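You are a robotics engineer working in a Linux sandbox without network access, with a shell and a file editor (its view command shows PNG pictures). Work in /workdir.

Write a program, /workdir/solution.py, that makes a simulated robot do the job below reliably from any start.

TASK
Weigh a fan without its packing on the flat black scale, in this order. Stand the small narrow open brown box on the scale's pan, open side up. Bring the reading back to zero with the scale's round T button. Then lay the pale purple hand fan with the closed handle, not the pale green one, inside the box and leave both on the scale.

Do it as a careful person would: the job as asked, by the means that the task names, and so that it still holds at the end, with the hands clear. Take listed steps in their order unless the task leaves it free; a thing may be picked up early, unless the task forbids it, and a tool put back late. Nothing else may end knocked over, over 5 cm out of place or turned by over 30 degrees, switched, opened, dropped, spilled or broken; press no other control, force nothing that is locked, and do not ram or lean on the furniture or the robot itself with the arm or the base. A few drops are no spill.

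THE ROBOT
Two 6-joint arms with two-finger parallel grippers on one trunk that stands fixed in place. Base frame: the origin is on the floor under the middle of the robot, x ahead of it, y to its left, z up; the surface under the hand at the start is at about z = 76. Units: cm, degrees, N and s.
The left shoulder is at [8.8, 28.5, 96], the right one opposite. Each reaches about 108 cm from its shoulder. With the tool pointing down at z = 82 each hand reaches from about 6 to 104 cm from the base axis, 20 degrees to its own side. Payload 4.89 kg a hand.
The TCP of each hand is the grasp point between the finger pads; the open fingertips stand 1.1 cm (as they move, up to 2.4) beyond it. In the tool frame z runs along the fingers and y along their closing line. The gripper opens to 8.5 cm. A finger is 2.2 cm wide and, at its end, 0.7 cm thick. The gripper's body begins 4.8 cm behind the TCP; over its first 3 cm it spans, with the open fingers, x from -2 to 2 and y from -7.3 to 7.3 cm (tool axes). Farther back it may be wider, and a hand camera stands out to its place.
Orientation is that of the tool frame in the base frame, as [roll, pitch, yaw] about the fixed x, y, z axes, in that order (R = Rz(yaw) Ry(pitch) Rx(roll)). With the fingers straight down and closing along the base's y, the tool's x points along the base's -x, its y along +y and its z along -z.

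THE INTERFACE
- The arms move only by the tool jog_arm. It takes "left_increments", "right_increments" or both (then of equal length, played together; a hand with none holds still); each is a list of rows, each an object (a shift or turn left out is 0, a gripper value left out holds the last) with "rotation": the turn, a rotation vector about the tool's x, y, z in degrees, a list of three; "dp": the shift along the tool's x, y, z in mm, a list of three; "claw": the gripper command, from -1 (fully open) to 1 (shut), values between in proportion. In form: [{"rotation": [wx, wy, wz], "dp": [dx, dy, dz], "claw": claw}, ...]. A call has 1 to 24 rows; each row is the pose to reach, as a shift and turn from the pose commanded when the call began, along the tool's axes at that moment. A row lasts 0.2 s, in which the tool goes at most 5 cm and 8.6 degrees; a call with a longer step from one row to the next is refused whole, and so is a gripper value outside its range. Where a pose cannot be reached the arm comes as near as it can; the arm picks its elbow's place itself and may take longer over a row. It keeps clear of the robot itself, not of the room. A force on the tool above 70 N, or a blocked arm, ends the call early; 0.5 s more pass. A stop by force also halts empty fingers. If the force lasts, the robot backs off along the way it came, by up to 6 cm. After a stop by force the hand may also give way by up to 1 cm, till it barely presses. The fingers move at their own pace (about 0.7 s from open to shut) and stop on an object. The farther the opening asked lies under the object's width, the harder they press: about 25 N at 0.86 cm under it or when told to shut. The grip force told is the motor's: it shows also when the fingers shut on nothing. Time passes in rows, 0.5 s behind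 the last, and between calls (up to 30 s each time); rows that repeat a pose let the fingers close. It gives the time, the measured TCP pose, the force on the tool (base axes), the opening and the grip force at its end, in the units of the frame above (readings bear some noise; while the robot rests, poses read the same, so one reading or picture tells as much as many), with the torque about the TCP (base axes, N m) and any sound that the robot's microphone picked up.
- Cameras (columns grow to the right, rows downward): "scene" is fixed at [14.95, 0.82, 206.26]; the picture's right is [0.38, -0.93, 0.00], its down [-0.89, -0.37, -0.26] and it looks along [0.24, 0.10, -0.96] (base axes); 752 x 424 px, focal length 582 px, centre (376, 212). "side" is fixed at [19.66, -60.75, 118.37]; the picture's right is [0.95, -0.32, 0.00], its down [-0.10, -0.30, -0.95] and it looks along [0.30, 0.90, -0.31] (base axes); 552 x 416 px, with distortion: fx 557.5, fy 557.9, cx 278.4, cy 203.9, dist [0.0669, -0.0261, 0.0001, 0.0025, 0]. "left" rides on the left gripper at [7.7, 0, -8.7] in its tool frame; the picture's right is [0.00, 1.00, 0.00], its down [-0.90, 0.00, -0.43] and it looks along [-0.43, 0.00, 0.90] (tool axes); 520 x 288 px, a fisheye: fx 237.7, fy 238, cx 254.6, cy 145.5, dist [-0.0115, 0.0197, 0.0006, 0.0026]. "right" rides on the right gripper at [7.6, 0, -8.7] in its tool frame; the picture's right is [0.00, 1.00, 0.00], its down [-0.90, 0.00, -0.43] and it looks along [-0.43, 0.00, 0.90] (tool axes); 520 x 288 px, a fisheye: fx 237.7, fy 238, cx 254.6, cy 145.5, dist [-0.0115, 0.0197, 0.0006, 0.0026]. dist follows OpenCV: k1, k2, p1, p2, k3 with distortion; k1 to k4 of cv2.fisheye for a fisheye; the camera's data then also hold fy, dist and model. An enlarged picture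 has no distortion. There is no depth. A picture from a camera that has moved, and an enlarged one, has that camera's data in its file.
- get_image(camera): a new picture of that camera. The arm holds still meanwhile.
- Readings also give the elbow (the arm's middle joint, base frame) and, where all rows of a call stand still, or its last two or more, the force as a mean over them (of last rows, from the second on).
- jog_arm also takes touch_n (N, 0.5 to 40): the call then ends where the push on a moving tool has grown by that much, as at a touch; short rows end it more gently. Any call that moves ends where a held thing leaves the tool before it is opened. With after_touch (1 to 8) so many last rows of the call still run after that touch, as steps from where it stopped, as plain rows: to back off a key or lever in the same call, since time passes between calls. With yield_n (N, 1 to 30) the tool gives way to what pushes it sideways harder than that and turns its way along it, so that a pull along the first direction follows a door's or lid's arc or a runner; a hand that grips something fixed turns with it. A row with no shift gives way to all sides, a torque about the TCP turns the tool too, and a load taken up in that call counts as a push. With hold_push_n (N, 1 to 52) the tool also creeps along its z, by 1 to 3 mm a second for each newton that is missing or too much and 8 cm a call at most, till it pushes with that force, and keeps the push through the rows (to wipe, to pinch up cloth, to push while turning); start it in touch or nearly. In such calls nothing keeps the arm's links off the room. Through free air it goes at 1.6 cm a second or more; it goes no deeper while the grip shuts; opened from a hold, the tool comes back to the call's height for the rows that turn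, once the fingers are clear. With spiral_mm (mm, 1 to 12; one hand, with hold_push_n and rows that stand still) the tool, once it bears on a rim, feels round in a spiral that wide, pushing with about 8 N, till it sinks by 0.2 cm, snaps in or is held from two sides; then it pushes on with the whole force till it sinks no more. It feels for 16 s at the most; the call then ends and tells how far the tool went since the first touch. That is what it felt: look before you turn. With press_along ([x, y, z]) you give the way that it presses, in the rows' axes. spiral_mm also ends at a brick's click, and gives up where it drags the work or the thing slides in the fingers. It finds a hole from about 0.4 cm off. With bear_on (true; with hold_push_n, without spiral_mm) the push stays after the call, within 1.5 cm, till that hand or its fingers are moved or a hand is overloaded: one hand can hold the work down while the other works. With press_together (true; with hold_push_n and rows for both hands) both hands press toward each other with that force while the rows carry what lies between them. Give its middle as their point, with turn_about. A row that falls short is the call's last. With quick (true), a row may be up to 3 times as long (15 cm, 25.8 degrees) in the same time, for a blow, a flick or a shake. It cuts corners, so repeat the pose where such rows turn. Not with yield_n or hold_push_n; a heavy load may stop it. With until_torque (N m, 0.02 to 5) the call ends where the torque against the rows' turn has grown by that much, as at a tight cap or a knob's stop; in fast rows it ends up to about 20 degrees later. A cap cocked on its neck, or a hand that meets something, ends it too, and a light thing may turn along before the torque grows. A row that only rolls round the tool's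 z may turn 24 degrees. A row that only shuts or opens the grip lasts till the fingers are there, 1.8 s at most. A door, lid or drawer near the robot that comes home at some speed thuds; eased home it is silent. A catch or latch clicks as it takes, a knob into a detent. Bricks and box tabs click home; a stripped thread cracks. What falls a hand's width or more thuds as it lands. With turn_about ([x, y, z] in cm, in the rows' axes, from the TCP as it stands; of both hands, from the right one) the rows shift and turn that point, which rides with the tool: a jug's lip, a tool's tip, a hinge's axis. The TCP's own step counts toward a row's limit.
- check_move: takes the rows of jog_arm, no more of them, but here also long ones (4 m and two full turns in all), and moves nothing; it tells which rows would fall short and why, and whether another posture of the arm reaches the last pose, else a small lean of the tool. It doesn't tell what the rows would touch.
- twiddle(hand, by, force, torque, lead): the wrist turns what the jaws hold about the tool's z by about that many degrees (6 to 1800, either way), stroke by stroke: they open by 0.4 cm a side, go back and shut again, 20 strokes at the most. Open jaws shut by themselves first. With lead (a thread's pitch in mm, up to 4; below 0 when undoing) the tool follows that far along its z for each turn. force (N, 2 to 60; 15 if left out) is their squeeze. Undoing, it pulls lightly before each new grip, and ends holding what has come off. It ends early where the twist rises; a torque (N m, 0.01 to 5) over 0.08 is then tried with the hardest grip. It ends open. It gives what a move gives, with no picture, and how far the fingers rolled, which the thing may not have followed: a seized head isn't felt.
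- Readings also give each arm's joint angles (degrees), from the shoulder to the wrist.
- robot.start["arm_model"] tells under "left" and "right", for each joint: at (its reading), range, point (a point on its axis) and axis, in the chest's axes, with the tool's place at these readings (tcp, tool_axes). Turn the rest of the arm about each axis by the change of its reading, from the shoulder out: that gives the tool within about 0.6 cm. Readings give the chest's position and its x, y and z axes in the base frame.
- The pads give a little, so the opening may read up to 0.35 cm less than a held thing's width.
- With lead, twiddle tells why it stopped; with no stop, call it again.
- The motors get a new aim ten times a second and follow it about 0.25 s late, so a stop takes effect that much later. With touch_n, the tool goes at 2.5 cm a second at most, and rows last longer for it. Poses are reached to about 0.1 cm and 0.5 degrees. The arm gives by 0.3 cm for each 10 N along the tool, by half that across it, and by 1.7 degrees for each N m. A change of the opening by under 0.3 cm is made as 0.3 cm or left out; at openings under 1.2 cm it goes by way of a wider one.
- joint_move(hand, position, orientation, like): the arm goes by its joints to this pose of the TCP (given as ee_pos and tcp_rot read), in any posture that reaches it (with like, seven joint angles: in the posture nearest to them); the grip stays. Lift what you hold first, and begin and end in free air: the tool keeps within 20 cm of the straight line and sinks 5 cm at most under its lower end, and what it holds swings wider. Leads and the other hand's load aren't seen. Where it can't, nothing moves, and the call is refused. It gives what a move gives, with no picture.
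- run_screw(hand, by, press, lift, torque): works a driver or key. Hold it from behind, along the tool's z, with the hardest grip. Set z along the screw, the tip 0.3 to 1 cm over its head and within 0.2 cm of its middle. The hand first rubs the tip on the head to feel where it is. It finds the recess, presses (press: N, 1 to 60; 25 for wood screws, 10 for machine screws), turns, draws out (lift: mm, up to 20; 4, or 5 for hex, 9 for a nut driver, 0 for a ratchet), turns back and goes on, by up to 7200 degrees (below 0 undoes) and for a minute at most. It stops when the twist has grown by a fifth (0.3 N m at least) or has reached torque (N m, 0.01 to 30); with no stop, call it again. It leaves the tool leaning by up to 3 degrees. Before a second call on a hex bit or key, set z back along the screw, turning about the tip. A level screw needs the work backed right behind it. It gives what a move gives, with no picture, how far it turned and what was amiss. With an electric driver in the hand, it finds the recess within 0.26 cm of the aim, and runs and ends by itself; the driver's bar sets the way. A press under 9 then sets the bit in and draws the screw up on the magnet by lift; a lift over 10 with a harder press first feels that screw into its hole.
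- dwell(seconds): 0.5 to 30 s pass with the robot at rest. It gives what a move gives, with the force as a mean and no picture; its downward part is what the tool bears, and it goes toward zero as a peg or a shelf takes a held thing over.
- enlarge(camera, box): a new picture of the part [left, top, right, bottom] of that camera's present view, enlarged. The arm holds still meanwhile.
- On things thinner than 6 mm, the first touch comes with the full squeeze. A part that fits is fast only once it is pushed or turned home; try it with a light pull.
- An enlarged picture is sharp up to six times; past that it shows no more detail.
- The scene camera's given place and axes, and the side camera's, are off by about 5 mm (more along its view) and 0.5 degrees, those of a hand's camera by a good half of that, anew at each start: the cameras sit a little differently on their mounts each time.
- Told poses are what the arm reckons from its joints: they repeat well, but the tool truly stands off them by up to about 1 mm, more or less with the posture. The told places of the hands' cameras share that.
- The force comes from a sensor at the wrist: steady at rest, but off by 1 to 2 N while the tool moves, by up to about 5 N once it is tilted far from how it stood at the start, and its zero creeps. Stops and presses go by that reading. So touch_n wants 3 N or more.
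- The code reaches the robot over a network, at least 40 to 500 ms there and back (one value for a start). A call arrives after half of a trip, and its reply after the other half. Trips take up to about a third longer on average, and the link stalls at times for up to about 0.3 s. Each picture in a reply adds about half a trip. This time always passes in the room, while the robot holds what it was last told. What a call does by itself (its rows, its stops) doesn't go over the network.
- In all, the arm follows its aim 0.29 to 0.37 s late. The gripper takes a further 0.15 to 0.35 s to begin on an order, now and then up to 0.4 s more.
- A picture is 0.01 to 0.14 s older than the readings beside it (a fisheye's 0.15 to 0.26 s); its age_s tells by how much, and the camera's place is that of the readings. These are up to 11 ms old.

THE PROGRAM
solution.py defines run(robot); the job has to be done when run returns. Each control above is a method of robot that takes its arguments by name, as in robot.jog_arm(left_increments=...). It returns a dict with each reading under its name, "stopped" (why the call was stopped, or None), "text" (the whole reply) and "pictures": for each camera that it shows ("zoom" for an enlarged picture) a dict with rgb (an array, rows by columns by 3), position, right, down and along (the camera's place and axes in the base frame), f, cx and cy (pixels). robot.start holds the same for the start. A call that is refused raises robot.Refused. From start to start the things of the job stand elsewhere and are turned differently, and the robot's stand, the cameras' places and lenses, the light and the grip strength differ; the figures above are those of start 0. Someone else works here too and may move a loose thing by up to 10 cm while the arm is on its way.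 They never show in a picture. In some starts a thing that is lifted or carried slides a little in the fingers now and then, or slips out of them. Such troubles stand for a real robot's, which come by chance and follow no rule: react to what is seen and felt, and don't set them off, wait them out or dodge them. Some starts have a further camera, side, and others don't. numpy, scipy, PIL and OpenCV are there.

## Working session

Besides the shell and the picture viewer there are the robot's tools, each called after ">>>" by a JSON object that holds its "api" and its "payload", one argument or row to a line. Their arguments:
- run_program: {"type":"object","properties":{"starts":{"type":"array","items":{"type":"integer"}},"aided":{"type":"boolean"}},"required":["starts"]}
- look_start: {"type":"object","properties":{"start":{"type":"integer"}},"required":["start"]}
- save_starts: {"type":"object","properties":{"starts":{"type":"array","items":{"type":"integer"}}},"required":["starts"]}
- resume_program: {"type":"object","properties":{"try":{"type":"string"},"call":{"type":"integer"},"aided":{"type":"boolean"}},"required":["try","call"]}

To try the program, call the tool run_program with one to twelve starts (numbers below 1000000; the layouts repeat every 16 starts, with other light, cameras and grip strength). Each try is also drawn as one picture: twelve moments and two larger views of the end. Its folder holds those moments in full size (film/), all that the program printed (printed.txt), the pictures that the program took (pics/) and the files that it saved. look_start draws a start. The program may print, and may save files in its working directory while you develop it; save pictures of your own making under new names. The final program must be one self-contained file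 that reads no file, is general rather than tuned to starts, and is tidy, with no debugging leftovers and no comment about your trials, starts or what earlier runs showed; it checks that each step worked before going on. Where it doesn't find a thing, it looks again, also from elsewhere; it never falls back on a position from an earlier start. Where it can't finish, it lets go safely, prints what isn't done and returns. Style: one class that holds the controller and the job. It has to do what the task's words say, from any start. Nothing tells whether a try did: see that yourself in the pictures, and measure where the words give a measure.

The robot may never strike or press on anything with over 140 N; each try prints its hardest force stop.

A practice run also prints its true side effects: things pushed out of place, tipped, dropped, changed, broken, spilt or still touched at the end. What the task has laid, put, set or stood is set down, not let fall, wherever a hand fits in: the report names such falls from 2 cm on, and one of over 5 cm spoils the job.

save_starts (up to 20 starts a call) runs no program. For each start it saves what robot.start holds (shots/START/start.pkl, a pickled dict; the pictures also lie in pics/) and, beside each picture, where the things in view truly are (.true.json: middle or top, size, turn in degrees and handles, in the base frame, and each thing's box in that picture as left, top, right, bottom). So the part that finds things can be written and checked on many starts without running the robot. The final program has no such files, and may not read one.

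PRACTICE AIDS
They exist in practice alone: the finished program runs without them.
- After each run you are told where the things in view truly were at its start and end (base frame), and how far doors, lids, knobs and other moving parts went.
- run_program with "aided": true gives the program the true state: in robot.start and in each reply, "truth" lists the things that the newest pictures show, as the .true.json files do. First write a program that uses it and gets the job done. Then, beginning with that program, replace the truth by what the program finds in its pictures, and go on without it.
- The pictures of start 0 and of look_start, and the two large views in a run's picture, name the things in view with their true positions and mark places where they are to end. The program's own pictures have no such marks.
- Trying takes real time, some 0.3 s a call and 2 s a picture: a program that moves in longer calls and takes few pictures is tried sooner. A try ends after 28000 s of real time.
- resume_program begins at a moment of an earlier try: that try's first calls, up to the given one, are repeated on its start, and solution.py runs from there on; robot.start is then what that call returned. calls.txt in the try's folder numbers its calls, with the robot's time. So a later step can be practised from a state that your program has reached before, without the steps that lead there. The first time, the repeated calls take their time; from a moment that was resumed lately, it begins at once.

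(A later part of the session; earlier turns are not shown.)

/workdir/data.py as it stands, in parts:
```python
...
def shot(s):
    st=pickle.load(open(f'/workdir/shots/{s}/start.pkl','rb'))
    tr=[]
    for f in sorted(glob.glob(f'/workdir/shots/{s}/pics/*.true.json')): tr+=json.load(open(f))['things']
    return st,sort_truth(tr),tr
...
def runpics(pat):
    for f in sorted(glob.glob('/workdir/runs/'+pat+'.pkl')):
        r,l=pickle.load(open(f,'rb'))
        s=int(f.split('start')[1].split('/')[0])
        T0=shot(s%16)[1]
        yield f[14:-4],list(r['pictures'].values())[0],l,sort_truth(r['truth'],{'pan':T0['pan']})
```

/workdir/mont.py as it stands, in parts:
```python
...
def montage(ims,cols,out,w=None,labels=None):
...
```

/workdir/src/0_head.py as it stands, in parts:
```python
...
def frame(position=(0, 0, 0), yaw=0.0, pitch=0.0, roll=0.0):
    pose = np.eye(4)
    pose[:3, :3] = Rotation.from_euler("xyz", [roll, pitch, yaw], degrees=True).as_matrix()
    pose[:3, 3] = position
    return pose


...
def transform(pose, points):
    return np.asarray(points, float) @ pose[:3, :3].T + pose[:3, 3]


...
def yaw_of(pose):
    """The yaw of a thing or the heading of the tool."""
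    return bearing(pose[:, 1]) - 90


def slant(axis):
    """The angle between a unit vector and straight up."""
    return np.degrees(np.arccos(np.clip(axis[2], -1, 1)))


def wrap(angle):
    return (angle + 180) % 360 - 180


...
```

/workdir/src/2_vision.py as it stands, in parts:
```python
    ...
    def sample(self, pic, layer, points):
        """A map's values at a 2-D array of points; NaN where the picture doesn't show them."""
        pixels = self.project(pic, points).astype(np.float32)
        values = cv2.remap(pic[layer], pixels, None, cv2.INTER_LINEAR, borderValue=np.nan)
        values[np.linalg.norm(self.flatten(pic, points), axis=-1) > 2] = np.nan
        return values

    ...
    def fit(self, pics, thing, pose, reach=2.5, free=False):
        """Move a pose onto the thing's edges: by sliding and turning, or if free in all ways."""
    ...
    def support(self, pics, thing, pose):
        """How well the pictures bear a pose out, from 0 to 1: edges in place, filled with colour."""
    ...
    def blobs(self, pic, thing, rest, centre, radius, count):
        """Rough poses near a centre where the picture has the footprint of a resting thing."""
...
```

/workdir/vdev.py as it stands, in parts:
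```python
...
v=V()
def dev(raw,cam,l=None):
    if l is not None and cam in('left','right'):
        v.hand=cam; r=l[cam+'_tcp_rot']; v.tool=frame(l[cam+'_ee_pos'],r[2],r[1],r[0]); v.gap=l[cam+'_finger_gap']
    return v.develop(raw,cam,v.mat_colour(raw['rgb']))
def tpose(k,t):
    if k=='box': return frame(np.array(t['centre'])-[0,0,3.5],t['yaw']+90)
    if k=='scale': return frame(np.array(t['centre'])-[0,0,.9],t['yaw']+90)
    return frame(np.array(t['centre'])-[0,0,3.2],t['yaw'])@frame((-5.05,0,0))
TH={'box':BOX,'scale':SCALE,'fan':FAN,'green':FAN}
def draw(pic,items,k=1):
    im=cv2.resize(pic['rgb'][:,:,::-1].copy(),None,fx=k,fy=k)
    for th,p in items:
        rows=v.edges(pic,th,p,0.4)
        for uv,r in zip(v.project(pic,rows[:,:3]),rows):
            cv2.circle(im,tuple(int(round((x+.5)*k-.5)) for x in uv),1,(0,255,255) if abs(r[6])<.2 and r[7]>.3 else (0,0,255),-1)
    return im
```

```bash
cd /workdir; cat data.py; cat vdev.py; cat t1.py; cat mont.py; cat base_dev.py; cat aided1.py
```

```text
import json,glob,pickle,os,numpy as np
def sort_truth(tr,prev=None):
    T=dict(prev or {})
    for t in tr:
        if t['name']=='bench scale pan': T['pan']=t
    for t in tr:
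        k=None
        if t['name']=='fan box' and 'centre' in t: k='box'
        if t['name']=='bench scale': k='scale'
        if t['name']=='finished fan' and 'pan' in T:
            g=np.array(T['pan']['top'][:2])+[-1.8,34]
            k='green' if np.linalg.norm(np.array(t['centre'][:2])-g)<3 else 'fan'
        if k: T[k]=t
    if 'scale' not in T and 'pan' in T: T['scale']={'centre':list(np.array(T['pan']['top'])+[-1.8,0,-0.9]),'yaw':-90,'tilt':0}
    return T
def shot(s):
    st=pickle.load(open(f'/workdir/shots/{s}/start.pkl','rb'))
    tr=[]
    for f in sorted(glob.glob(f'/workdir/shots/{s}/pics/*.true.json')): tr+=json.load(open(f))['things']
    return st,sort_truth(tr),tr
def shots(): return sorted(int(x) for x in os.listdir('/workdir/shots'))
def runpics(pat):
    for f in sorted(glob.glob('/workdir/runs/'+pat+'.pkl')):
        r,l=pickle.load(open(f,'rb'))
        s=int(f.split('start')[1].split('/')[0])
        T0=shot(s%16)[1]
        yield f[14:-4],list(r['pictures'].values())[0],l,sort_truth(r['truth'],{'pan':T0['pan']})
exec(open('/workdir/src/0_head.py').read())
exec('''class V:
    hand='left'; camera_shift=np.zeros(3)
    @staticmethod
    def tip(gap): return float(np.interp(gap,[0,3,5.4,7.4,8.5],[2.35,2.3,2.05,1.55,1.1]))
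    def gripper(self,gap):
        tip,y=self.tip(gap),gap/2
        finger=prism(rectangle((-1.1,1.1),(y,y+FINGER_THICKNESS)),tip,tip-FINGER_LENGTH)
        links=np.vstack([prism(rectangle((-2,2),(y,y+3.1)),tip-FINGER_LENGTH),prism(rectangle((-2,2),(0,7.3)),-8)])
        return [part*(1,side,1) for part in (finger,links) for side in (1,-1)]
'''+open('/workdir/src/2_vision.py').read())
from data import *
from mont import montage
v=V()
def dev(raw,cam,l=None):
    if l is not None and cam in('left','right'):
        v.hand=cam; r=l[cam+'_tcp_rot']; v.tool=frame(l[cam+'_ee_pos'],r[2],r[1],r[0]); v.gap=l[cam+'_finger_gap']
    return v.develop(raw,cam,v.mat_colour(raw['rgb']))
def tpose(k,t):
    if k=='box': return frame(np.array(t['centre'])-[0,0,3.5],t['yaw']+90)
    if k=='scale': return frame(np.array(t['centre'])-[0,0,.9],t['yaw']+90)
    return frame(np.array(t['centre'])-[0,0,3.2],t['yaw'])@frame((-5.05,0,0))
TH={'box':BOX,'scale':SCALE,'fan':FAN,'green':FAN}
def draw(pic,items,k=1):
    im=cv2.resize(pic['rgb'][:,:,::-1].copy(),None,fx=k,fy=k)
    for th,p in items:
        rows=v.edges(pic,th,p,0.4)
        for uv,r in zip(v.project(pic,rows[:,:3]),rows):
            cv2.circle(im,tuple(int(round((x+.5)*k-.5)) for x in uv),1,(0,255,255) if abs(r[6])<.2 and r[7]>.3 else (0,0,255),-1)
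    return im
from vdev import *
import time
res={k:[[],[]] for k in TH}; t0=time.time()
for s in shots():
    st,T,_=shot(s); pic=dev(st['pictures']['scene'],'scene')
    for k in ('box','scale','fan'):
        th=TH[k]; out=[]
        for p in v.blobs(pic,th,frame((0,0,76)),np.array([55,5]),60,5):
            c=[]
            for q in ([p,p@frame((10,0,0),180)] if k=='fan' else [p]):
                q=v.fit([pic],th,q); c.append((v.support([pic],th,q),q))
            out.append(max(c,key=lambda x:x[0]))
        hit=False
        for sc,q in out:
            m=transform(q,th['middle'])
            if np.linalg.norm(m[:2]-T[k]['centre'][:2])<3.5: res[k][0].append((round(sc,2),s,round(v.tint(pic,q),2) if k=='fan' else 0)); hit=True
            elif k=='fan' and np.linalg.norm(m[:2]-np.array(T['scale']['centre'][:2])-[0,34])<3.5: res['green'][0].append((round(sc,2),s,round(v.tint(pic,q),2)))
            else: res[k][1].append((round(sc,2),s,[int(x) for x in m[:2]-T['scale']['centre'][:2]]))
        if not hit: print('miss',s,k)
print((time.time()-t0)/len(shots()))
for k in res: print(k,'true',sorted(res[k][0])[:8],'\n  false',sorted(res[k][1])[::-1][:8])
print(sorted(x[2] for x in res['fan'][0])[:10],sorted(x[2] for x in res['green'][0])[-10:])
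import sys,cv2,numpy as np
def montage(ims,cols,out,w=None,labels=None):
    ims=[cv2.imread(i) if isinstance(i,str) else i for i in ims]
    if w: ims=[cv2.resize(i,(w,int(i.shape[0]*w/i.shape[1])),interpolation=cv2.INTER_AREA) for i in ims]
    rows=[]
    W=max(i.shape[1] for i in ims)
    for k in range(0,len(ims),cols):
        r=ims[k:k+cols]; H=max(i.shape[0] for i in r)
        c=np.zeros((H,W*cols,3),np.uint8)
        for j,i in enumerate(r):
            c[:i.shape[0],j*W:j*W+i.shape[1]]=i
            if labels: cv2.putText(c,str(labels[k+j]),(j*W+3,14),0,0.45,(0,255,255),1)
        rows.append(c)
    cv2.imwrite(out,np.vstack(rows))
if __name__=='__main__':
    montage(sys.argv[3:],int(sys.argv[1]),'/workdir/view/a.png',int(sys.argv[2]) or None,[a.split('/')[-1][:-4] for a in sys.argv[3:]])
import numpy as np, cv2, pickle
from scipy.spatial.transform import Rotation as Rot

def down(yaw, pitch=0.0):
    return (Rot.from_euler('z', yaw, degrees=True) * Rot.from_euler('y', 180+pitch, degrees=True)).as_matrix()

class Dev:
    def __init__(s, robot):
        s.r = robot; s.last = robot.start; s.n = 0
    def pose(s, h):
        return np.array(s.last[h+'_ee_pos'], float), Rot.from_euler('xyz', s.last[h+'_tcp_rot'], degrees=True).as_matrix()
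    def show(s, h, tag=''):
        l = s.last
        print(tag, 't', l['t'], l[h+'_ee_pos'], l[h+'_tcp_rot'], 'F', l[h+'_contact_force'], 'T', l[h+'_ft_torque'], 'gap', l[h+'_finger_gap'], l[h+'_finger_force'], (l['stopped'] or '')[:90], [x for x in l['text'].split('\n') if not x.startswith(('left','right','chest','t:','stopped','truth'))])
    def move(s, h, p=None, R=None, gap=None, step=4.0, hold=1, **kw):
        p0, R0 = s.pose(h)
        p = p0 if p is None else np.array(p, float); R = R0 if R is None else R
        while True:
            p0, R0 = s.pose(h)
            d = R0.T @ (p-p0); w = Rot.from_matrix(R0.T @ R).as_rotvec(degrees=True)
            n = int(max(1, np.ceil(np.linalg.norm(d)/step), np.ceil(np.linalg.norm(w)/8)))
            m = min(n, 24-hold)
            rows = [{'dp': list(d*10*(i+1)/n), 'rotation': list(w*(i+1)/n)} for i in range(m)]
            rows += [dict(rows[-1]) for _ in range(hold)]
            if gap is not None:
                for r in rows: r['claw'] = float(np.clip(1-2*gap/8.5, -1, 1))
            s.last = s.r.jog_arm(**{h+'_increments': rows}, **kw)
            s.show(h)
            if m == n or s.last['stopped']: return s.last
    def grip(s, h, gap):
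        s.last = s.r.jog_arm(**{h+'_increments': [{'claw': float(np.clip(1-2*gap/8.5, -1, 1))}]*3})
        s.show(h, 'grip')
    def pic(s, cam, name, box=None):
        r = s.r.get_image(camera=cam) if box is None else s.r.enlarge(camera=cam, box=[int(b) for b in box])
        p = r['pictures'][cam if box is None else 'zoom']
        cv2.imwrite(f'{name}.png', p['rgb'][:, :, ::-1])
        pickle.dump((r, s.last), open(f'{name}.pkl', 'wb'))
        pass
        return p
import numpy as np, cv2, pickle
from scipy.spatial.transform import Rotation as Rot

def down(yaw, pitch=0.0):
    return (Rot.from_euler('z', yaw, degrees=True) * Rot.from_euler('y', 180+pitch, degrees=True)).as_matrix()

class Dev:
    def __init__(s, robot):
        s.r = robot; s.last = robot.start; s.n = 0
    def pose(s, h):
        return np.array(s.last[h+'_ee_pos'], float), Rot.from_euler('xyz', s.last[h+'_tcp_rot'], degrees=True).as_matrix()
    def show(s, h, tag=''):
        l = s.last
        print(tag, 't', l['t'], l[h+'_ee_pos'], l[h+'_tcp_rot'], 'F', l[h+'_contact_force'], 'T', l[h+'_ft_torque'], 'gap', l[h+'_finger_gap'], l[h+'_finger_force'], (l['stopped'] or '')[:90], [x for x in l['text'].split('\n') if not x.startswith(('left','right','chest','t:','stopped','truth'))])
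    def move(s, h, p=None, R=None, gap=None, step=4.0, hold=1, **kw):
        p0, R0 = s.pose(h)
        p = p0 if p is None else np.array(p, float); R = R0 if R is None else R
        while True:
            p0, R0 = s.pose(h)
            d = R0.T @ (p-p0); w = Rot.from_matrix(R0.T @ R).as_rotvec(degrees=True)
            n = int(max(1, np.ceil(np.linalg.norm(d)/step), np.ceil(np.linalg.norm(w)/8)))
            m = min(n, 24-hold)
            rows = [{'dp': list(d*10*(i+1)/n), 'rotation': list(w*(i+1)/n)} for i in range(m)]
            rows += [dict(rows[-1]) for _ in range(hold)]
            if gap is not None:
                for r in rows: r['claw'] = float(np.clip(1-2*gap/8.5, -1, 1))
            s.last = s.r.jog_arm(**{h+'_increments': rows}, **kw)
            s.show(h)
            if m == n or s.last['stopped']: return s.last
    def grip(s, h, gap):
        s.last = s.r.jog_arm(**{h+'_increments': [{'claw': float(np.clip(1-2*gap/8.5, -1, 1))}]*3})
        s.show(h, 'grip')
    def pic(s, cam, name, box=None):
        r = s.r.get_image(camera=cam) if box is None else s.r.enlarge(camera=cam, box=[int(b) for b in box])
        p = r['pictures'][cam if box is None else 'zoom']
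        cv2.imwrite(f'{name}.png', p['rgb'][:, :, ::-1])
        pickle.dump((r, s.last), open(f'{name}.pkl', 'wb'))
        pass
        return p
def run(robot):
    import sys,io
    d = Dev(robot)
    log=open('log.txt','w'); out=sys.stdout; sys.stdout=log
    def say(*a):
        print(*a); print(*a,file=out)
    try: job(d,robot,say)
    finally:
        sys.stdout=out; log.close()
def job(d,robot,say):
    L='left'; T={}; cnt=[0]
    def upd(tr):
        for t in tr:
            if t['name']=='bench scale tare button': T['button']=t
            if t['name']=='bench scale pan': T['pan']=t
        for t in tr:
            k=None
            if t['name']=='fan box' and 'centre' in t: k='box'
            if t['name']=='bench scale': k='scale'
            if t['name']=='finished fan':
                g=np.array(T['pan0']['top'][:2] if 'pan0' in T else T['pan']['top'][:2])+[-1.8,34]
                k='green' if np.linalg.norm(np.array(t['centre'][:2])-g)<3 else 'fan'
            if k: T[k]=t
        T.setdefault('pan0',T['pan'])
    def br(k): t=T[k]; return (k,t['centre'],t['yaw'],t['tilt'])
    def pic(name,box=None,cam=L):
        cnt[0]+=1; n=f'{cnt[0]:02d}_{name}'
        d.pic(cam,n,box); upd(pickle.load(open(n+'.pkl','rb'))[0]['truth']); print(n,[br(k) for k in ('box','fan','scale') if k in T])
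    upd(robot.start['truth']); b0=br('box'); f0=br('fan')
    d.move('right', [42,-48,112])
    d.move(L,[42,12,115],down(0)); pic('survey'); pic('scene',cam='scene')
    for att in range(3):
        for i in range(4):
            b=T['box']; c=np.array(b['centre']); y=(b['yaw']+90)%180-180
            d.move(L,[c[0],c[1],98],down(y),gap=8.5); pic('boxhover',[125,0,385,260])
            if T['box']['centre']!=b['centre']: say('box moved hover',b0,br('box')); continue
            d.move(L,[c[0],c[1],87],down(y)); pic('boxpre')
            if T['box']['centre']!=b['centre']: say('box moved pre',b0,br('box')); continue
            break
        if b['tilt']>20: say('box tipped'); return
        if d.move(L,[c[0],c[1],81],down(y),step=0.5,touch_n=3)['stopped']:
            pic('boxhit'); say('hit',br('box')); d.move(L,[c[0],c[1],98]); continue
        d.grip(L,6.6)
        pan=np.array(T['pan']['top'])
        ok=True
        for p,R in (([c[0],c[1],87],down(y)),([pan[0],pan[1],87],down(-90)),([pan[0],pan[1],84],down(-90))):
            if p[2]==87: p[2]=90
            r=d.move(L,p,R)
            if r['stopped'] or r['left_finger_gap']<7: ok=False; break
        pic('boxheld'); say('box carry',r['stopped'],r['left_ee_pos'],br('box'))
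        if not ok:
            d.move(L,d.pose(L)[0]+[0,0,10],gap=8.5); pic('lost'); pic('lostscene',cam='scene'); say('lost',br('box')); continue
        d.move(L,[pan[0],pan[1],82],down(-90),step=0.2,touch_n=3); d.grip(L,8.5)
        d.move(L,[pan[0],pan[1],98],down(-90)); pic('boxplaced',[125,0,385,260]); break
    bt=np.array(T['button']['centre'])
    d.move(L,[pan[0]-2,pan[1],99],down(0)); pic('read1',[115,0,395,280]); pic('read1f')
    bt=np.array(T['button']['centre'])
    d.move(L,[bt[0],bt[1],90],down(0),gap=0)
    d.move(L,[bt[0],bt[1],82],down(0)); pic('button')
    d.move(L,[bt[0],bt[1],79.8],down(0),step=0.15,touch_n=6)
    d.move(L,[bt[0],bt[1],90],down(0)); pic('read2',[200,60,380,200])
    for att in range(3):
        for i in range(4):
            f=T['fan']; a=np.radians(f['yaw']); h=np.array(f['centre'][:2])-5.05*np.array([np.cos(a),np.sin(a)]); y=f['yaw']+180+90
            d.move(L,[h[0],h[1],95],down(y),gap=8.5); pic('fanhover',[170,0,410,240])
            if T['fan']['centre']!=f['centre']: say('fan moved hover',f0,br('fan')); continue
            if f['tilt']>20: say('fan tipped'); return
            d.move(L,[h[0],h[1],86],down(y)); pic('fanpre')
            if T['fan']['centre']!=f['centre']: say('fan moved pre',f0,br('fan')); continue
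            break
        if d.move(L,[h[0],h[1],81.8],down(y),step=0.5,touch_n=3)['stopped']:
            pic('fanhit'); say('hit',br('fan')); d.move(L,[h[0],h[1],98]); continue
        d.grip(L,4.3); pic('fangrip')
        b=np.array(T['box']['centre'])
        ok=True
        for p,R in (([h[0],h[1],94],down(y)),([b[0],b[1]-5.05,94],down(0))):
            r=d.move(L,p,R)
            if r['stopped'] or r['left_finger_gap']<4.6: ok=False; break
            pic('fanheld')
        say('fan carry',r['stopped'],r['left_ee_pos'],br('fan'),br('box'))
        if not ok:
            d.move(L,d.pose(L)[0]+[0,0,8],gap=8.5); pic('lost'); pic('lostscene',cam='scene'); say('lost',br('fan'),br('box')); continue
        r=d.move(L,[b[0],b[1]-5.05,87.2],down(0),step=0.5,touch_n=3); pic('fanhalf')
        if not r['stopped']:
            d.move(L,[b[0],b[1]-4.15,87.2],down(0))
            r=d.move(L,[b[0],b[1]-4.15,83],down(0),step=0.3,touch_n=3)
        pic('fanin'); say('in',r['left_ee_pos'])
        d.grip(L,5.8); pic('released'); d.move(L,d.pose(L)[0]+[0,0,5],step=0.6)
        d.move(L,[pan[0]-2,pan[1],99],down(0),gap=8.5); pic('end',[115,0,395,280]); break
    say(br('box'),br('fan'))
```

```bash
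cd /workdir; cat > t2.py <<'E'
from vdev import *
import sys
ims=[];labs=[]
for s in map(int,sys.argv[1:]):
    st,T,_=shot(s); pic=dev(st['pictures']['scene'],'scene'); items=[]; lab=str(s)
    for k in ('box','scale'):
        th=TH[k]
        for p in v.blobs(pic,th,frame((0,0,76)),np.array([55,5]),60,3):
            q=v.fit([pic],th,p); sc=v.support([pic],th,q); items.append((th,q)); lab+=' %s%.2f'%(k[0],sc)
    ims.append(draw(pic,items,1)); labs.append(lab)
montage(ims,2,'view/a.png',None,labs)
E
python t1.py; python t2.py 0 1 2 3 4 5
```

```text
1.363442016499383
box true [(0.48, 14, 0), (0.49, 48, 0), (0.51, 32, 0), (0.52, 21, 0), (0.54, 1, 0), (0.54, 25, 0), (0.54, 49, 0), (0.55, 24, 0)] 
  false [(0.99, 31, [26, 20]), (0.83, 23, [27, 21]), (0.8, 28, [26, 20]), (0.79, 49, [26, -8]), (0.78, 48, [27, -8]), (0.72, 1, [27, -7]), (0.72, 1, [27, -17]), (0.71, 18, [22, 22])]
scale true [(0.32, 34, 0), (0.32, 39, 0), (0.37, 34, 0), (0.47, 7, 0), (0.47, 29, 0), (0.49, 8, 0), (0.49, 50, 0), (0.49, 54, 0)] 
  false [(0.85, 17, [33, -7]), (0.85, 4, [3, 49]), (0.79, 13, [32, -10]), (0.77, 38, [31, -10]), (0.72, 36, [31, -24]), (0.71, 18, [33, -7]), (0.69, 52, [34, -7]), (0.69, 31, [30, -10])]
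fan true [(0.37, 12, 0.03), (0.73, 43, 0.08), (0.73, 55, 0.13), (0.79, 51, 0.03), (0.79, 51, 0.03), (0.84, 36, 0.05), (0.87, 12, 0.04), (0.87, 34, 0.05)] 
  false [(0.52, 22, [31, 22]), (0.46, 43, [-4, 77]), (0.44, 5, [-49, 51]), (0.44, 2, [28, 44]), (0.42, 35, [24, 24]), (0.42, 22, [-8, 0]), (0.42, 3, [8, 37]), (0.41, 20, [-3, 47])]
green true [(0.61, 10, -0.18), (0.67, 28, -0.15), (0.81, 8, -0.16), (0.84, 3, -0.19), (0.87, 12, -0.2), (0.87, 53, -0.2), (0.88, 25, -0.15), (0.88, 41, -0.16)] 
  false []
[-0.06, -0.03, -0.03, -0.01, 0.01, 0.01, 0.02, 0.02, 0.02, 0.02] [-0.15, -0.15, -0.14, -0.14, -0.14, -0.13, -0.13, -0.12, -0.11, -0.07]
```

View /workdir/view/a.png

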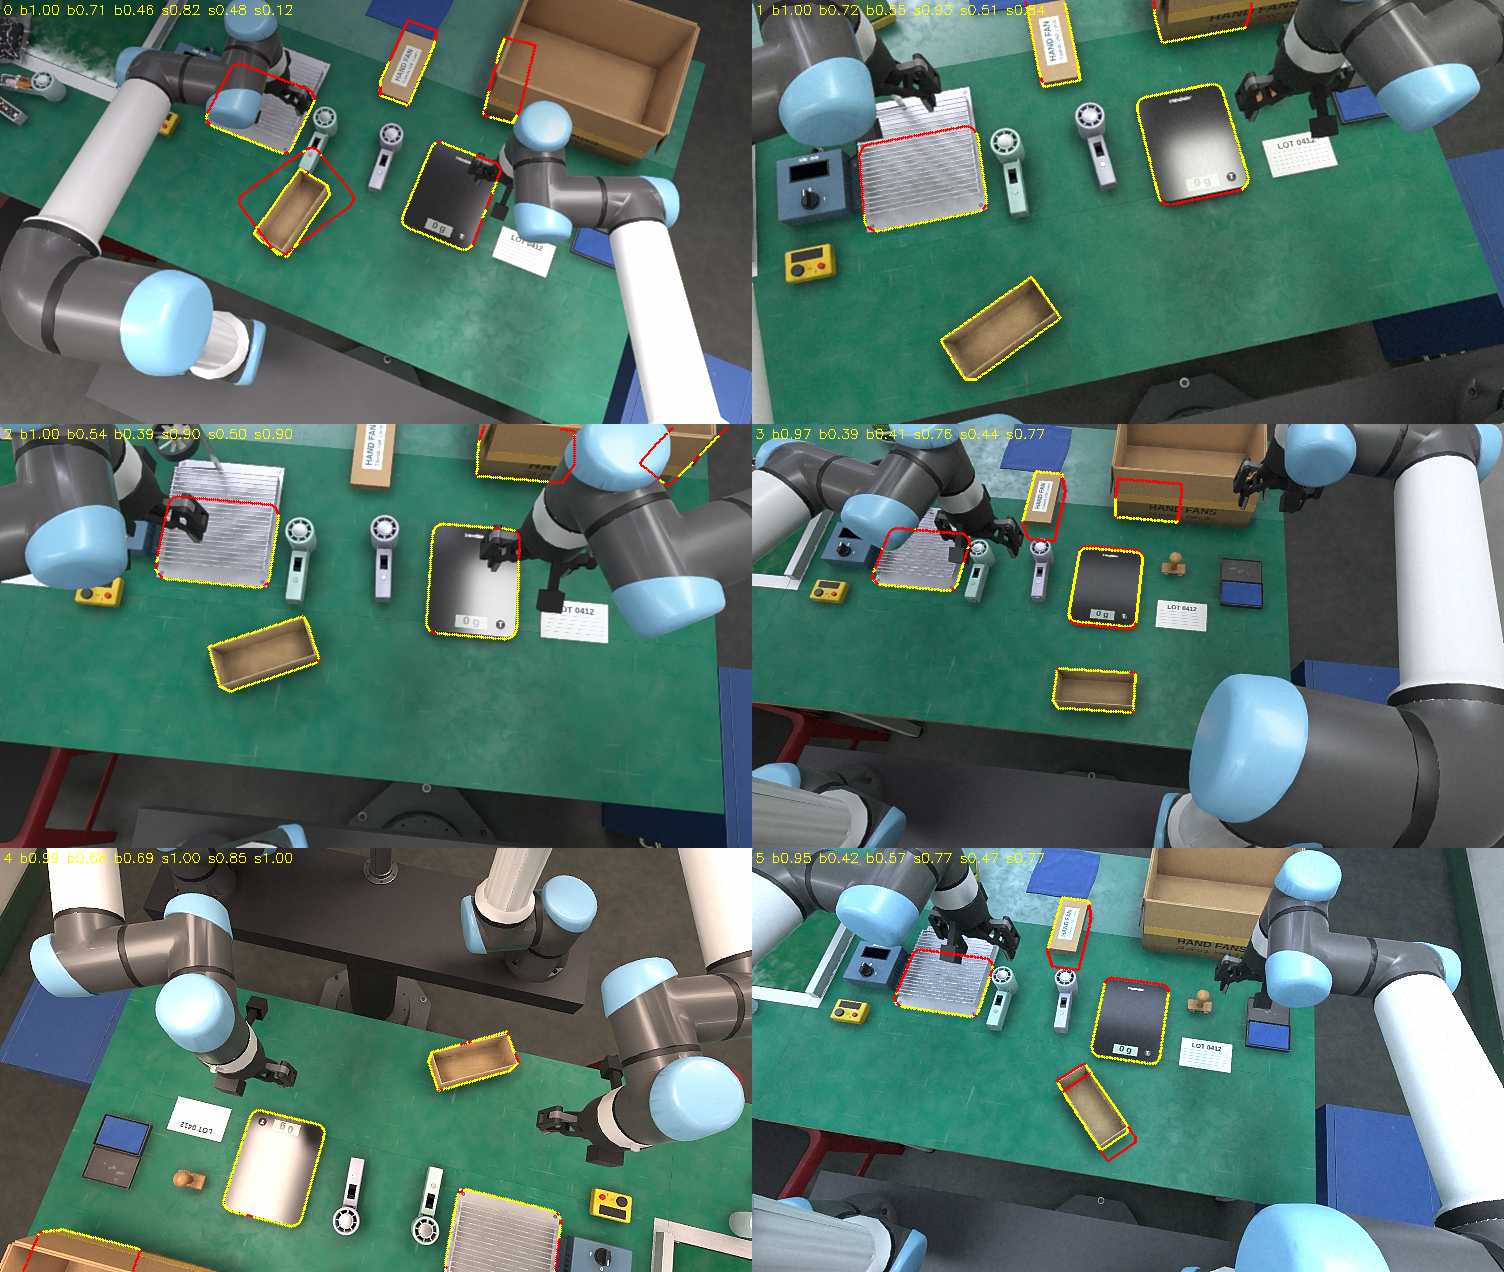

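```bash
cd /workdir; cat > t3.py <<'E'
from vdev import *
import sys
ims=[];labs=[]
pat=sys.argv[1]; keys=sys.argv[2].split(',')
for name,raw,l,T in runpics(pat):
    pic=dev(raw,'left',l); items=[]; lab=name
    for k in keys:
        if k not in T: continue
        th=TH[k]; t=tpose(k,T[k])
        q=v.fit([pic],th,frame((0.7,-0.5,0))@t@frame(yaw=4)); sc=v.support([pic],th,q); items.append((th,q))
        e=np.linalg.inv(frame(yaw=yaw_of(v.tool)))[:3,:3]@(q[:3,3]-t[:3,3])
        lab+=' %s %.2f'%(k[0],sc)
        print(name,k,'%.2f'%sc,np.round(e,2),round(wrap(yaw_of(q)-yaw_of(t)),1))
    ims.append(draw(pic,items,1)); labs.append(lab)
montage(ims[:12],3,'view/a.png',None,labs)
E
python t3.py '005*/*read1*' scale,box
```

```text
005_start1/07_read1 scale 0.69 [-0.32  0.01  0.  ] 0.3
005_start1/07_read1 box 1.00 [-0.25  0.03  0.  ] 0.5
005_start1/08_read1f scale 0.69 [-0.37 -0.17  0.  ] -0.2
005_start1/08_read1f box 1.00 [-0.25 -0.02  0.  ] 0.8
005_start2/07_read1 scale 0.68 [ 0.38 -0.09  0.  ] -0.8
005_start2/07_read1 box 0.98 [0.33 0.07 0.  ] 0.3
005_start2/08_read1f scale 0.67 [ 0.28 -0.14  0.  ] -0.8
005_start2/08_read1f box 0.90 [0.26 0.   0.  ] 1.0
005_start3/12_read1 scale 0.35 [0.52 0.04 0.  ] -0.6
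005_start3/12_read1 box 0.76 [0.37 0.03 0.  ] -0.6
005_start3/13_read1f scale 0.53 [ 0.42 -0.    0.  ] -0.5
005_start3/13_read1f box 0.80 [ 0.32 -0.    0.  ] 0.2
005_start4/07_read1 scale 0.68 [-0.28 -0.09  0.  ] -0.2
005_start4/07_read1 box 0.94 [-0.22 -0.06  0.  ] 0.4
005_start4/08_read1f scale 0.68 [-0.31 -0.19  0.  ] -0.5
005_start4/08_read1f box 0.93 [-0.21 -0.09  0.  ] 0.4
005_start5/07_read1 scale 0.68 [0.22 0.09 0.  ] -0.1
005_start5/07_read1 box 1.00 [0.25 0.11 0.  ] -0.3
005_start5/08_read1f scale 0.68 [ 0.14 -0.01  0.  ] -0.4
005_start5/08_read1f box 0.96 [0.23 0.09 0.  ] -0.3
005_start6/09_read1 scale 0.68 [ 0.07 -0.37  0.  ] -0.2
005_start6/09_read1 box 1.00 [ 0.12 -0.37  0.  ] -0.5
005_start6/10_read1f scale 0.68 [-0.01 -0.51  0.  ] -0.6
005_start6/10_read1f box 0.99 [ 0.1  -0.42  0.  ] -0.1
005_start7/07_read1 scale 0.59 [-0.18 -0.12  0.  ] -0.5
005_start7/07_read1 box 0.75 [-0.03 -0.18  0.  ] -0.3
005_start7/08_read1f scale 0.64 [-0.23 -0.31  0.  ] -1.1
005_start7/08_read1f box 0.72 [-0.06 -0.36  0.  ] 0.6
005_start8/09_read1 scale 0.68 [ 0.44 -0.14  0.  ] -0.2
005_start8/09_read1 box 0.95 [ 0.46 -0.07  0.  ] -0.7
005_start8/10_read1f scale 0.68 [ 0.36 -0.25  0.  ] -0.3
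005_start8/10_read1f box 1.00 [ 0.44 -0.11  0.  ] -0.4
```

View /workdir/view/a.png

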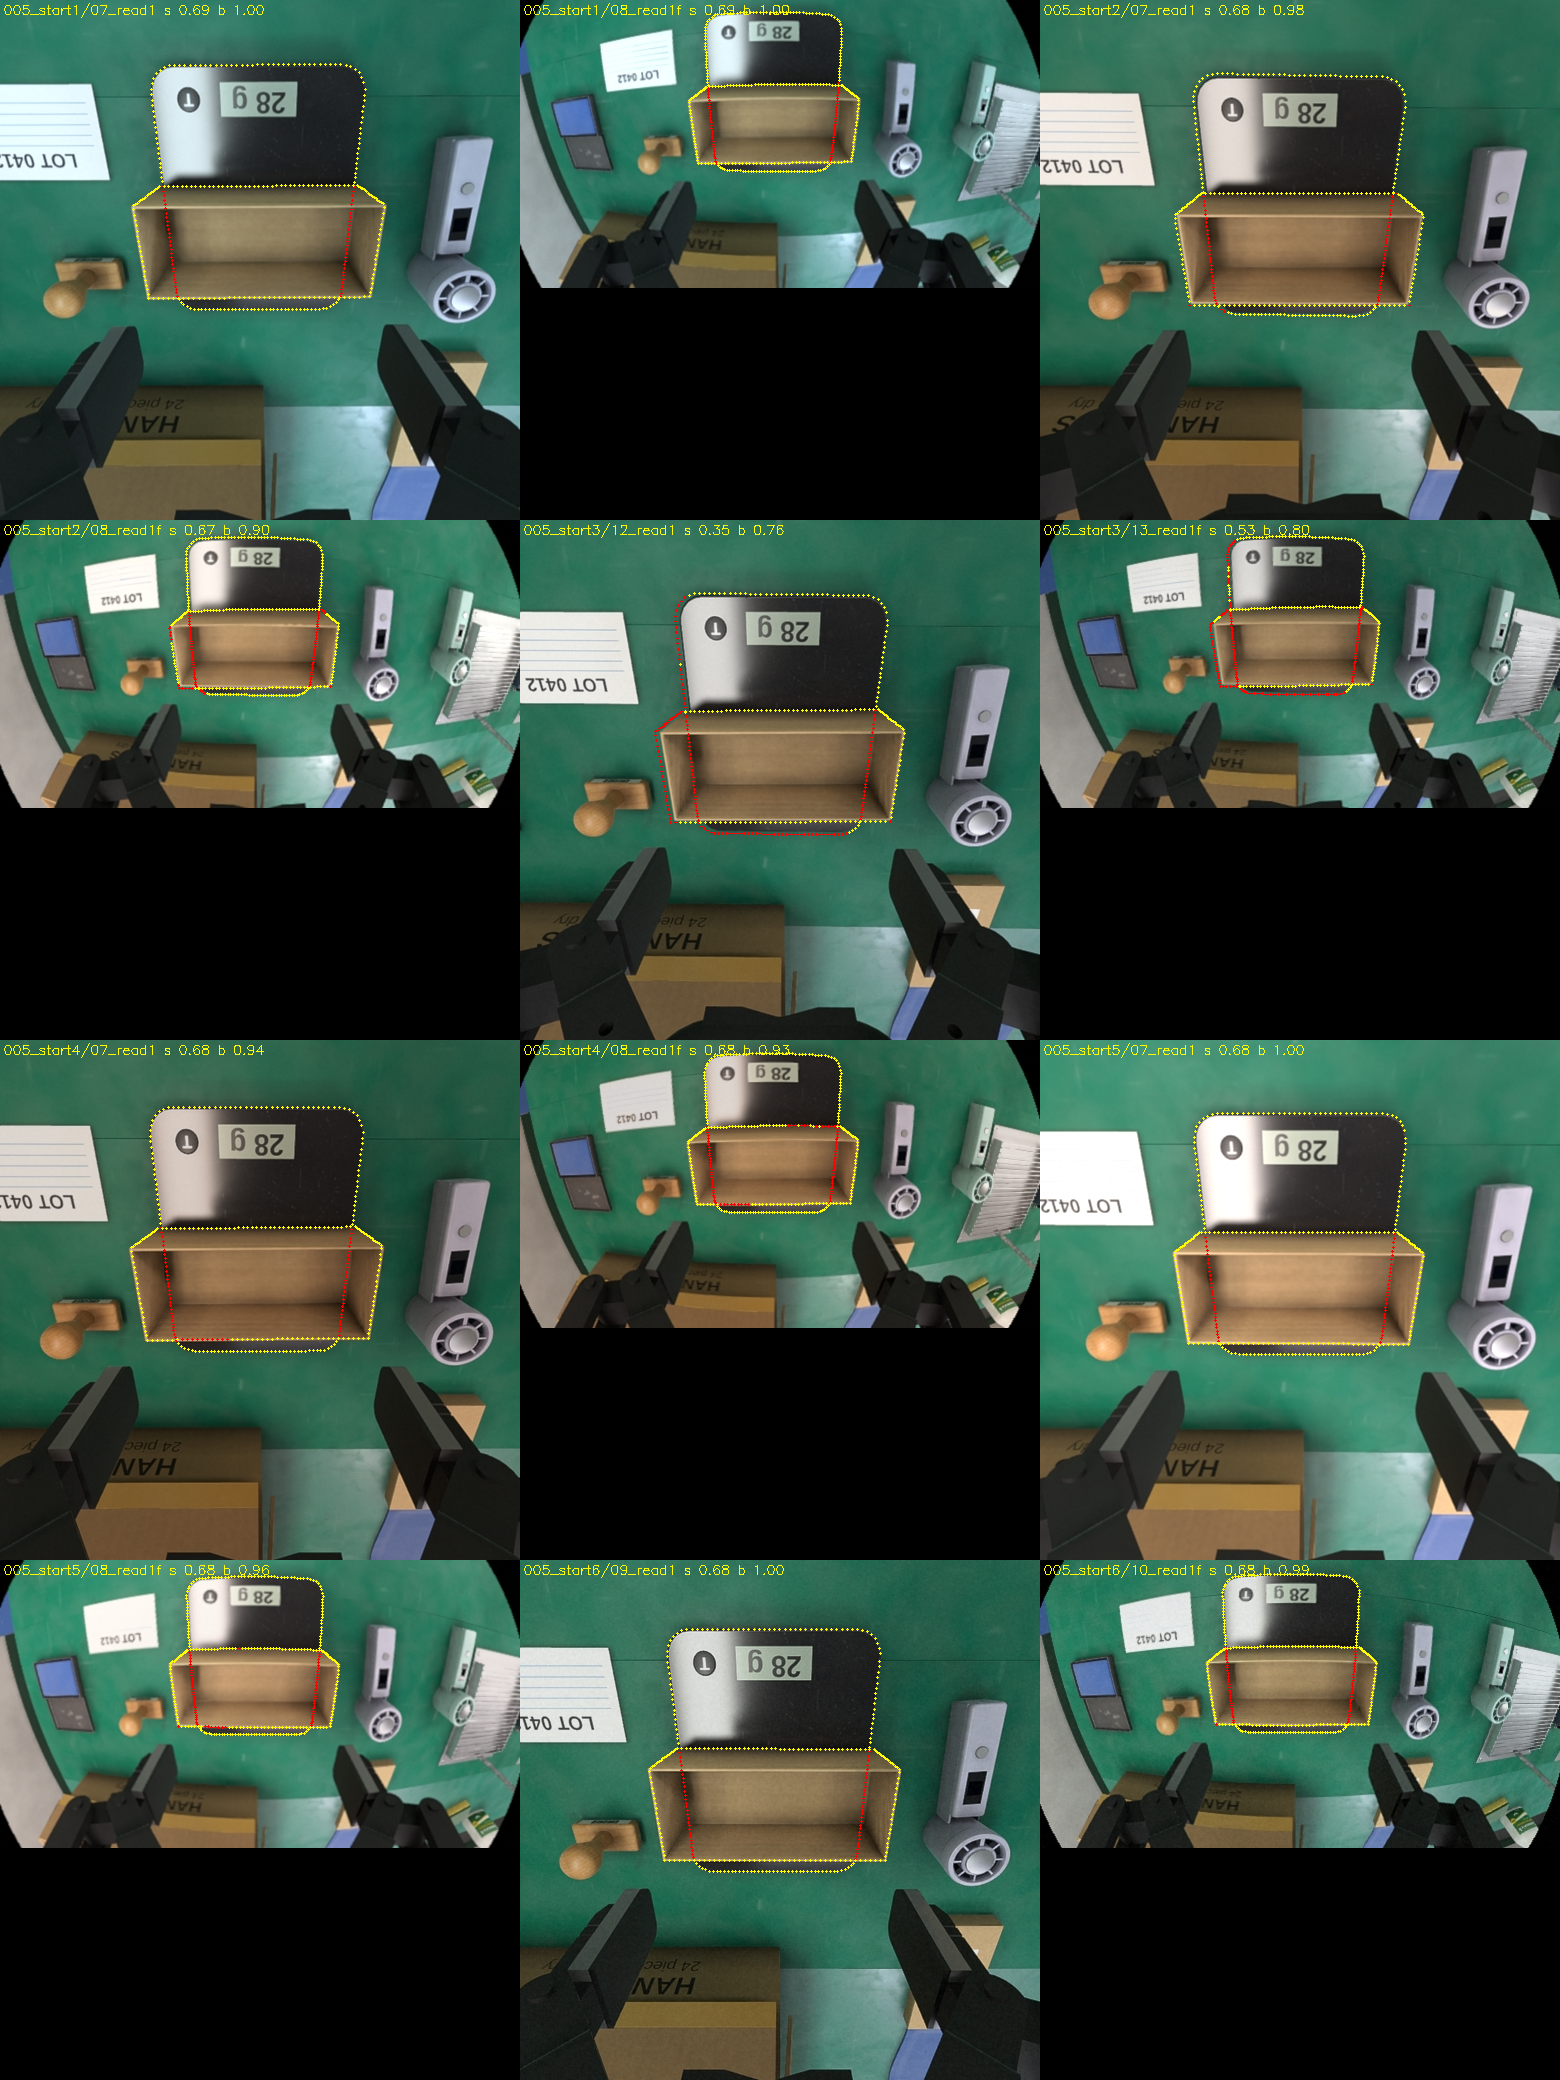

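```bash
cd /workdir; sed -i 's/pixels = self.project(pic, points).astype(np.float32)/pixels = np.float32(self.project(pic, points) - 0.5)/' src/2_vision.py
cat > t4.py <<'E'
from vdev import *
import sys
ims=[];labs=[]
for pat,k in (('006*/*fanpre*','fan'),('006*/*fanheld*','fan'),('006*/*boxpre*','box'),('006*/*boxheld*','box')):
  for name,raw,l,T in runpics(pat):
    pic=dev(raw,'left',l); lab=name
    th=TH[k]; t=tpose(k,T[k])
    q=v.fit([pic],th,frame((0.3,-0.2,0))@t@frame(yaw=3),1.5,free='held' in name); sc=v.support([pic],th,q)
    c=transform(q,(5.05,0,3.2) if k=='fan' else (0,0,3.5))
    e=np.linalg.inv(frame(yaw=yaw_of(v.tool)))[:3,:3]@(c-T[k]['centre'])
    print(name,k,'%.2f'%sc,np.round(e,2),round(wrap(yaw_of(q)-yaw_of(t)),1),'tilt',round(slant(q[:,2]),1),T[k]['tilt'])
    ims.append(draw(pic,[(th,q)],1)); labs.append(lab)
montage(ims[::2][:12],3,'view/a.png',None,labs[::2])
st=shot(0)[0]
print([j['range'] for j in st['arm_model']['left']['joints']] if 'joints' in st['arm_model']['left'] else st['arm_model']['left'])
E
python t4.py; grep -h "as much as" runs/006_start1/log.txt | cut -c1-170
```

```text
006_start1/14_fanpre fan 0.93 [0.02 0.03 0.  ] 0.7 tilt 0.0 0
006_start3/12_fanpre fan 0.95 [0.45 0.01 0.  ] -0.8 tilt 0.0 0
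006_start6/12_fanpre fan 0.93 [ 0.13 -0.3   0.  ] 0.1 tilt 0.0 0
006_start7/15_fanpre fan 0.73 [ 0.33 -0.2   0.  ] -0.3 tilt 0.0 0
006_start1/16_fanheld fan 0.86 [-0.21  0.08  0.38] 0.6 tilt 2.6 3
006_start1/17_fanheld fan 0.96 [-0.29  0.08  0.45] -0.0 tilt 3.0 3
006_start3/14_fanheld fan 0.86 [ 0.52  0.03 -0.3 ] 0.0 tilt 4.0 4
006_start3/15_fanheld fan 0.96 [ 0.47  0.17 -0.25] 0.3 tilt 4.5 5
006_start6/14_fanheld fan 0.87 [-0.12 -0.3   0.37] 0.3 tilt 4.3 4
006_start6/15_fanheld fan 0.95 [-0.03 -0.35  0.37] -0.1 tilt 4.4 4
006_start7/17_fanheld fan 0.80 [-0.04 -0.21  0.78] 0.0 tilt 0.5 0
006_start7/18_fanheld fan 0.97 [-0.07 -0.25  0.73] -0.4 tilt 2.9 3
006_start1/04_boxpre box 1.00 [-0.19  0.01  0.  ] 0.1 tilt 0.0 0
006_start1/06_boxpre box 0.88 [-0.34  0.04  0.  ] 0.2 tilt 0.0 0
006_start3/04_boxpre box 0.82 [0.35 0.2  0.  ] -0.1 tilt 0.0 0
006_start6/04_boxpre box 1.00 [ 0.09 -0.24  0.  ] 0.1 tilt 0.0 0
006_start7/04_boxpre box 0.40 [-4.07  1.51  0.  ] -1.1 tilt 0.0 0
006_start7/07_boxpre box 0.50 [-0.15 -0.08  0.  ] -0.1 tilt 0.0 0
006_start1/07_boxheld box 0.52 [0.45 0.01 0.34] 0.8 tilt 1.3 0
006_start3/05_boxheld box 0.90 [ 0.3   0.09 -0.32] 0.2 tilt 4.8 0
006_start6/05_boxheld box 0.58 [ 0.09 -0.28  0.41] 0.1 tilt 2.8 0
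006_start7/08_boxheld box 0.53 [-0.01 -0.26  0.69] 0.3 tilt 1.2 0
{'at': [-11.69, 2.08, 0.0, 107.92, 109.99, 89.99, -11.71], 'range': [[-170.0, 170.0], [-95.0, 112.0], [0.0, 0.0], [2.0, 164.0], [-66.0, 273.0], [-170.0, 170.0], [-175.0, 175.0]], 'point': [[6.0, 42.0, 0.0], [8.8, 28.49, 0.0], [8.8, 28.49, 0.0], [7.66, 41.63, 42.47], [43.73, 49.09, 29.06], [46.3, 36.66, 29.06], [56.09, 38.68, 19.06]], 'axis': [[0.0, 0.0, -1.0], [-0.2027, 0.9792, 0.0], [0.0, 0.0, 0.0], [-0.2027, 0.9792, 0.0], [0.2027, -0.9792, 0.0], [0.9792, 0.2027, -0.0003], [0.0002, 0.0002, 1.0]], 'slides': [False, False, False, False, False, False, False], 'tcp': [56.09, 38.68, 4.86], 'tool_axes': [[-1.0, 0.0003, 0.0002], [0.0003, 1.0, -0.0002], [-0.0002, -0.0002, -1.0]]}
 t 30.1 [65.8, -5.04, 82.86] [180.0, -0.1, 90.1] F [-0.2, 0.3, 0.8] T [-0.1, 0.01, 0.01] gap 7.28 23.3 stopped in row 8 (left hand): the force on the tool changed by as m
 t 45.4 [55.39, -10.47, 80.26] [180.0, 0.0, -179.9] F [0.0, 0.1, 2.3] T [-0.01, -0.02, 0.0] gap 0.0 29.9 stopped in row 16 (left hand): the force on the tool changed by a
 t 72.0 [65.78, -9.14, 84.28] [179.8, 0.2, 179.9] F [-0.1, 0.6, -0.8] T [-0.12, 0.01, 0.02] gap 5.36 37.2 stopped in row 12 (left hand): the force on the tool changed by 
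```

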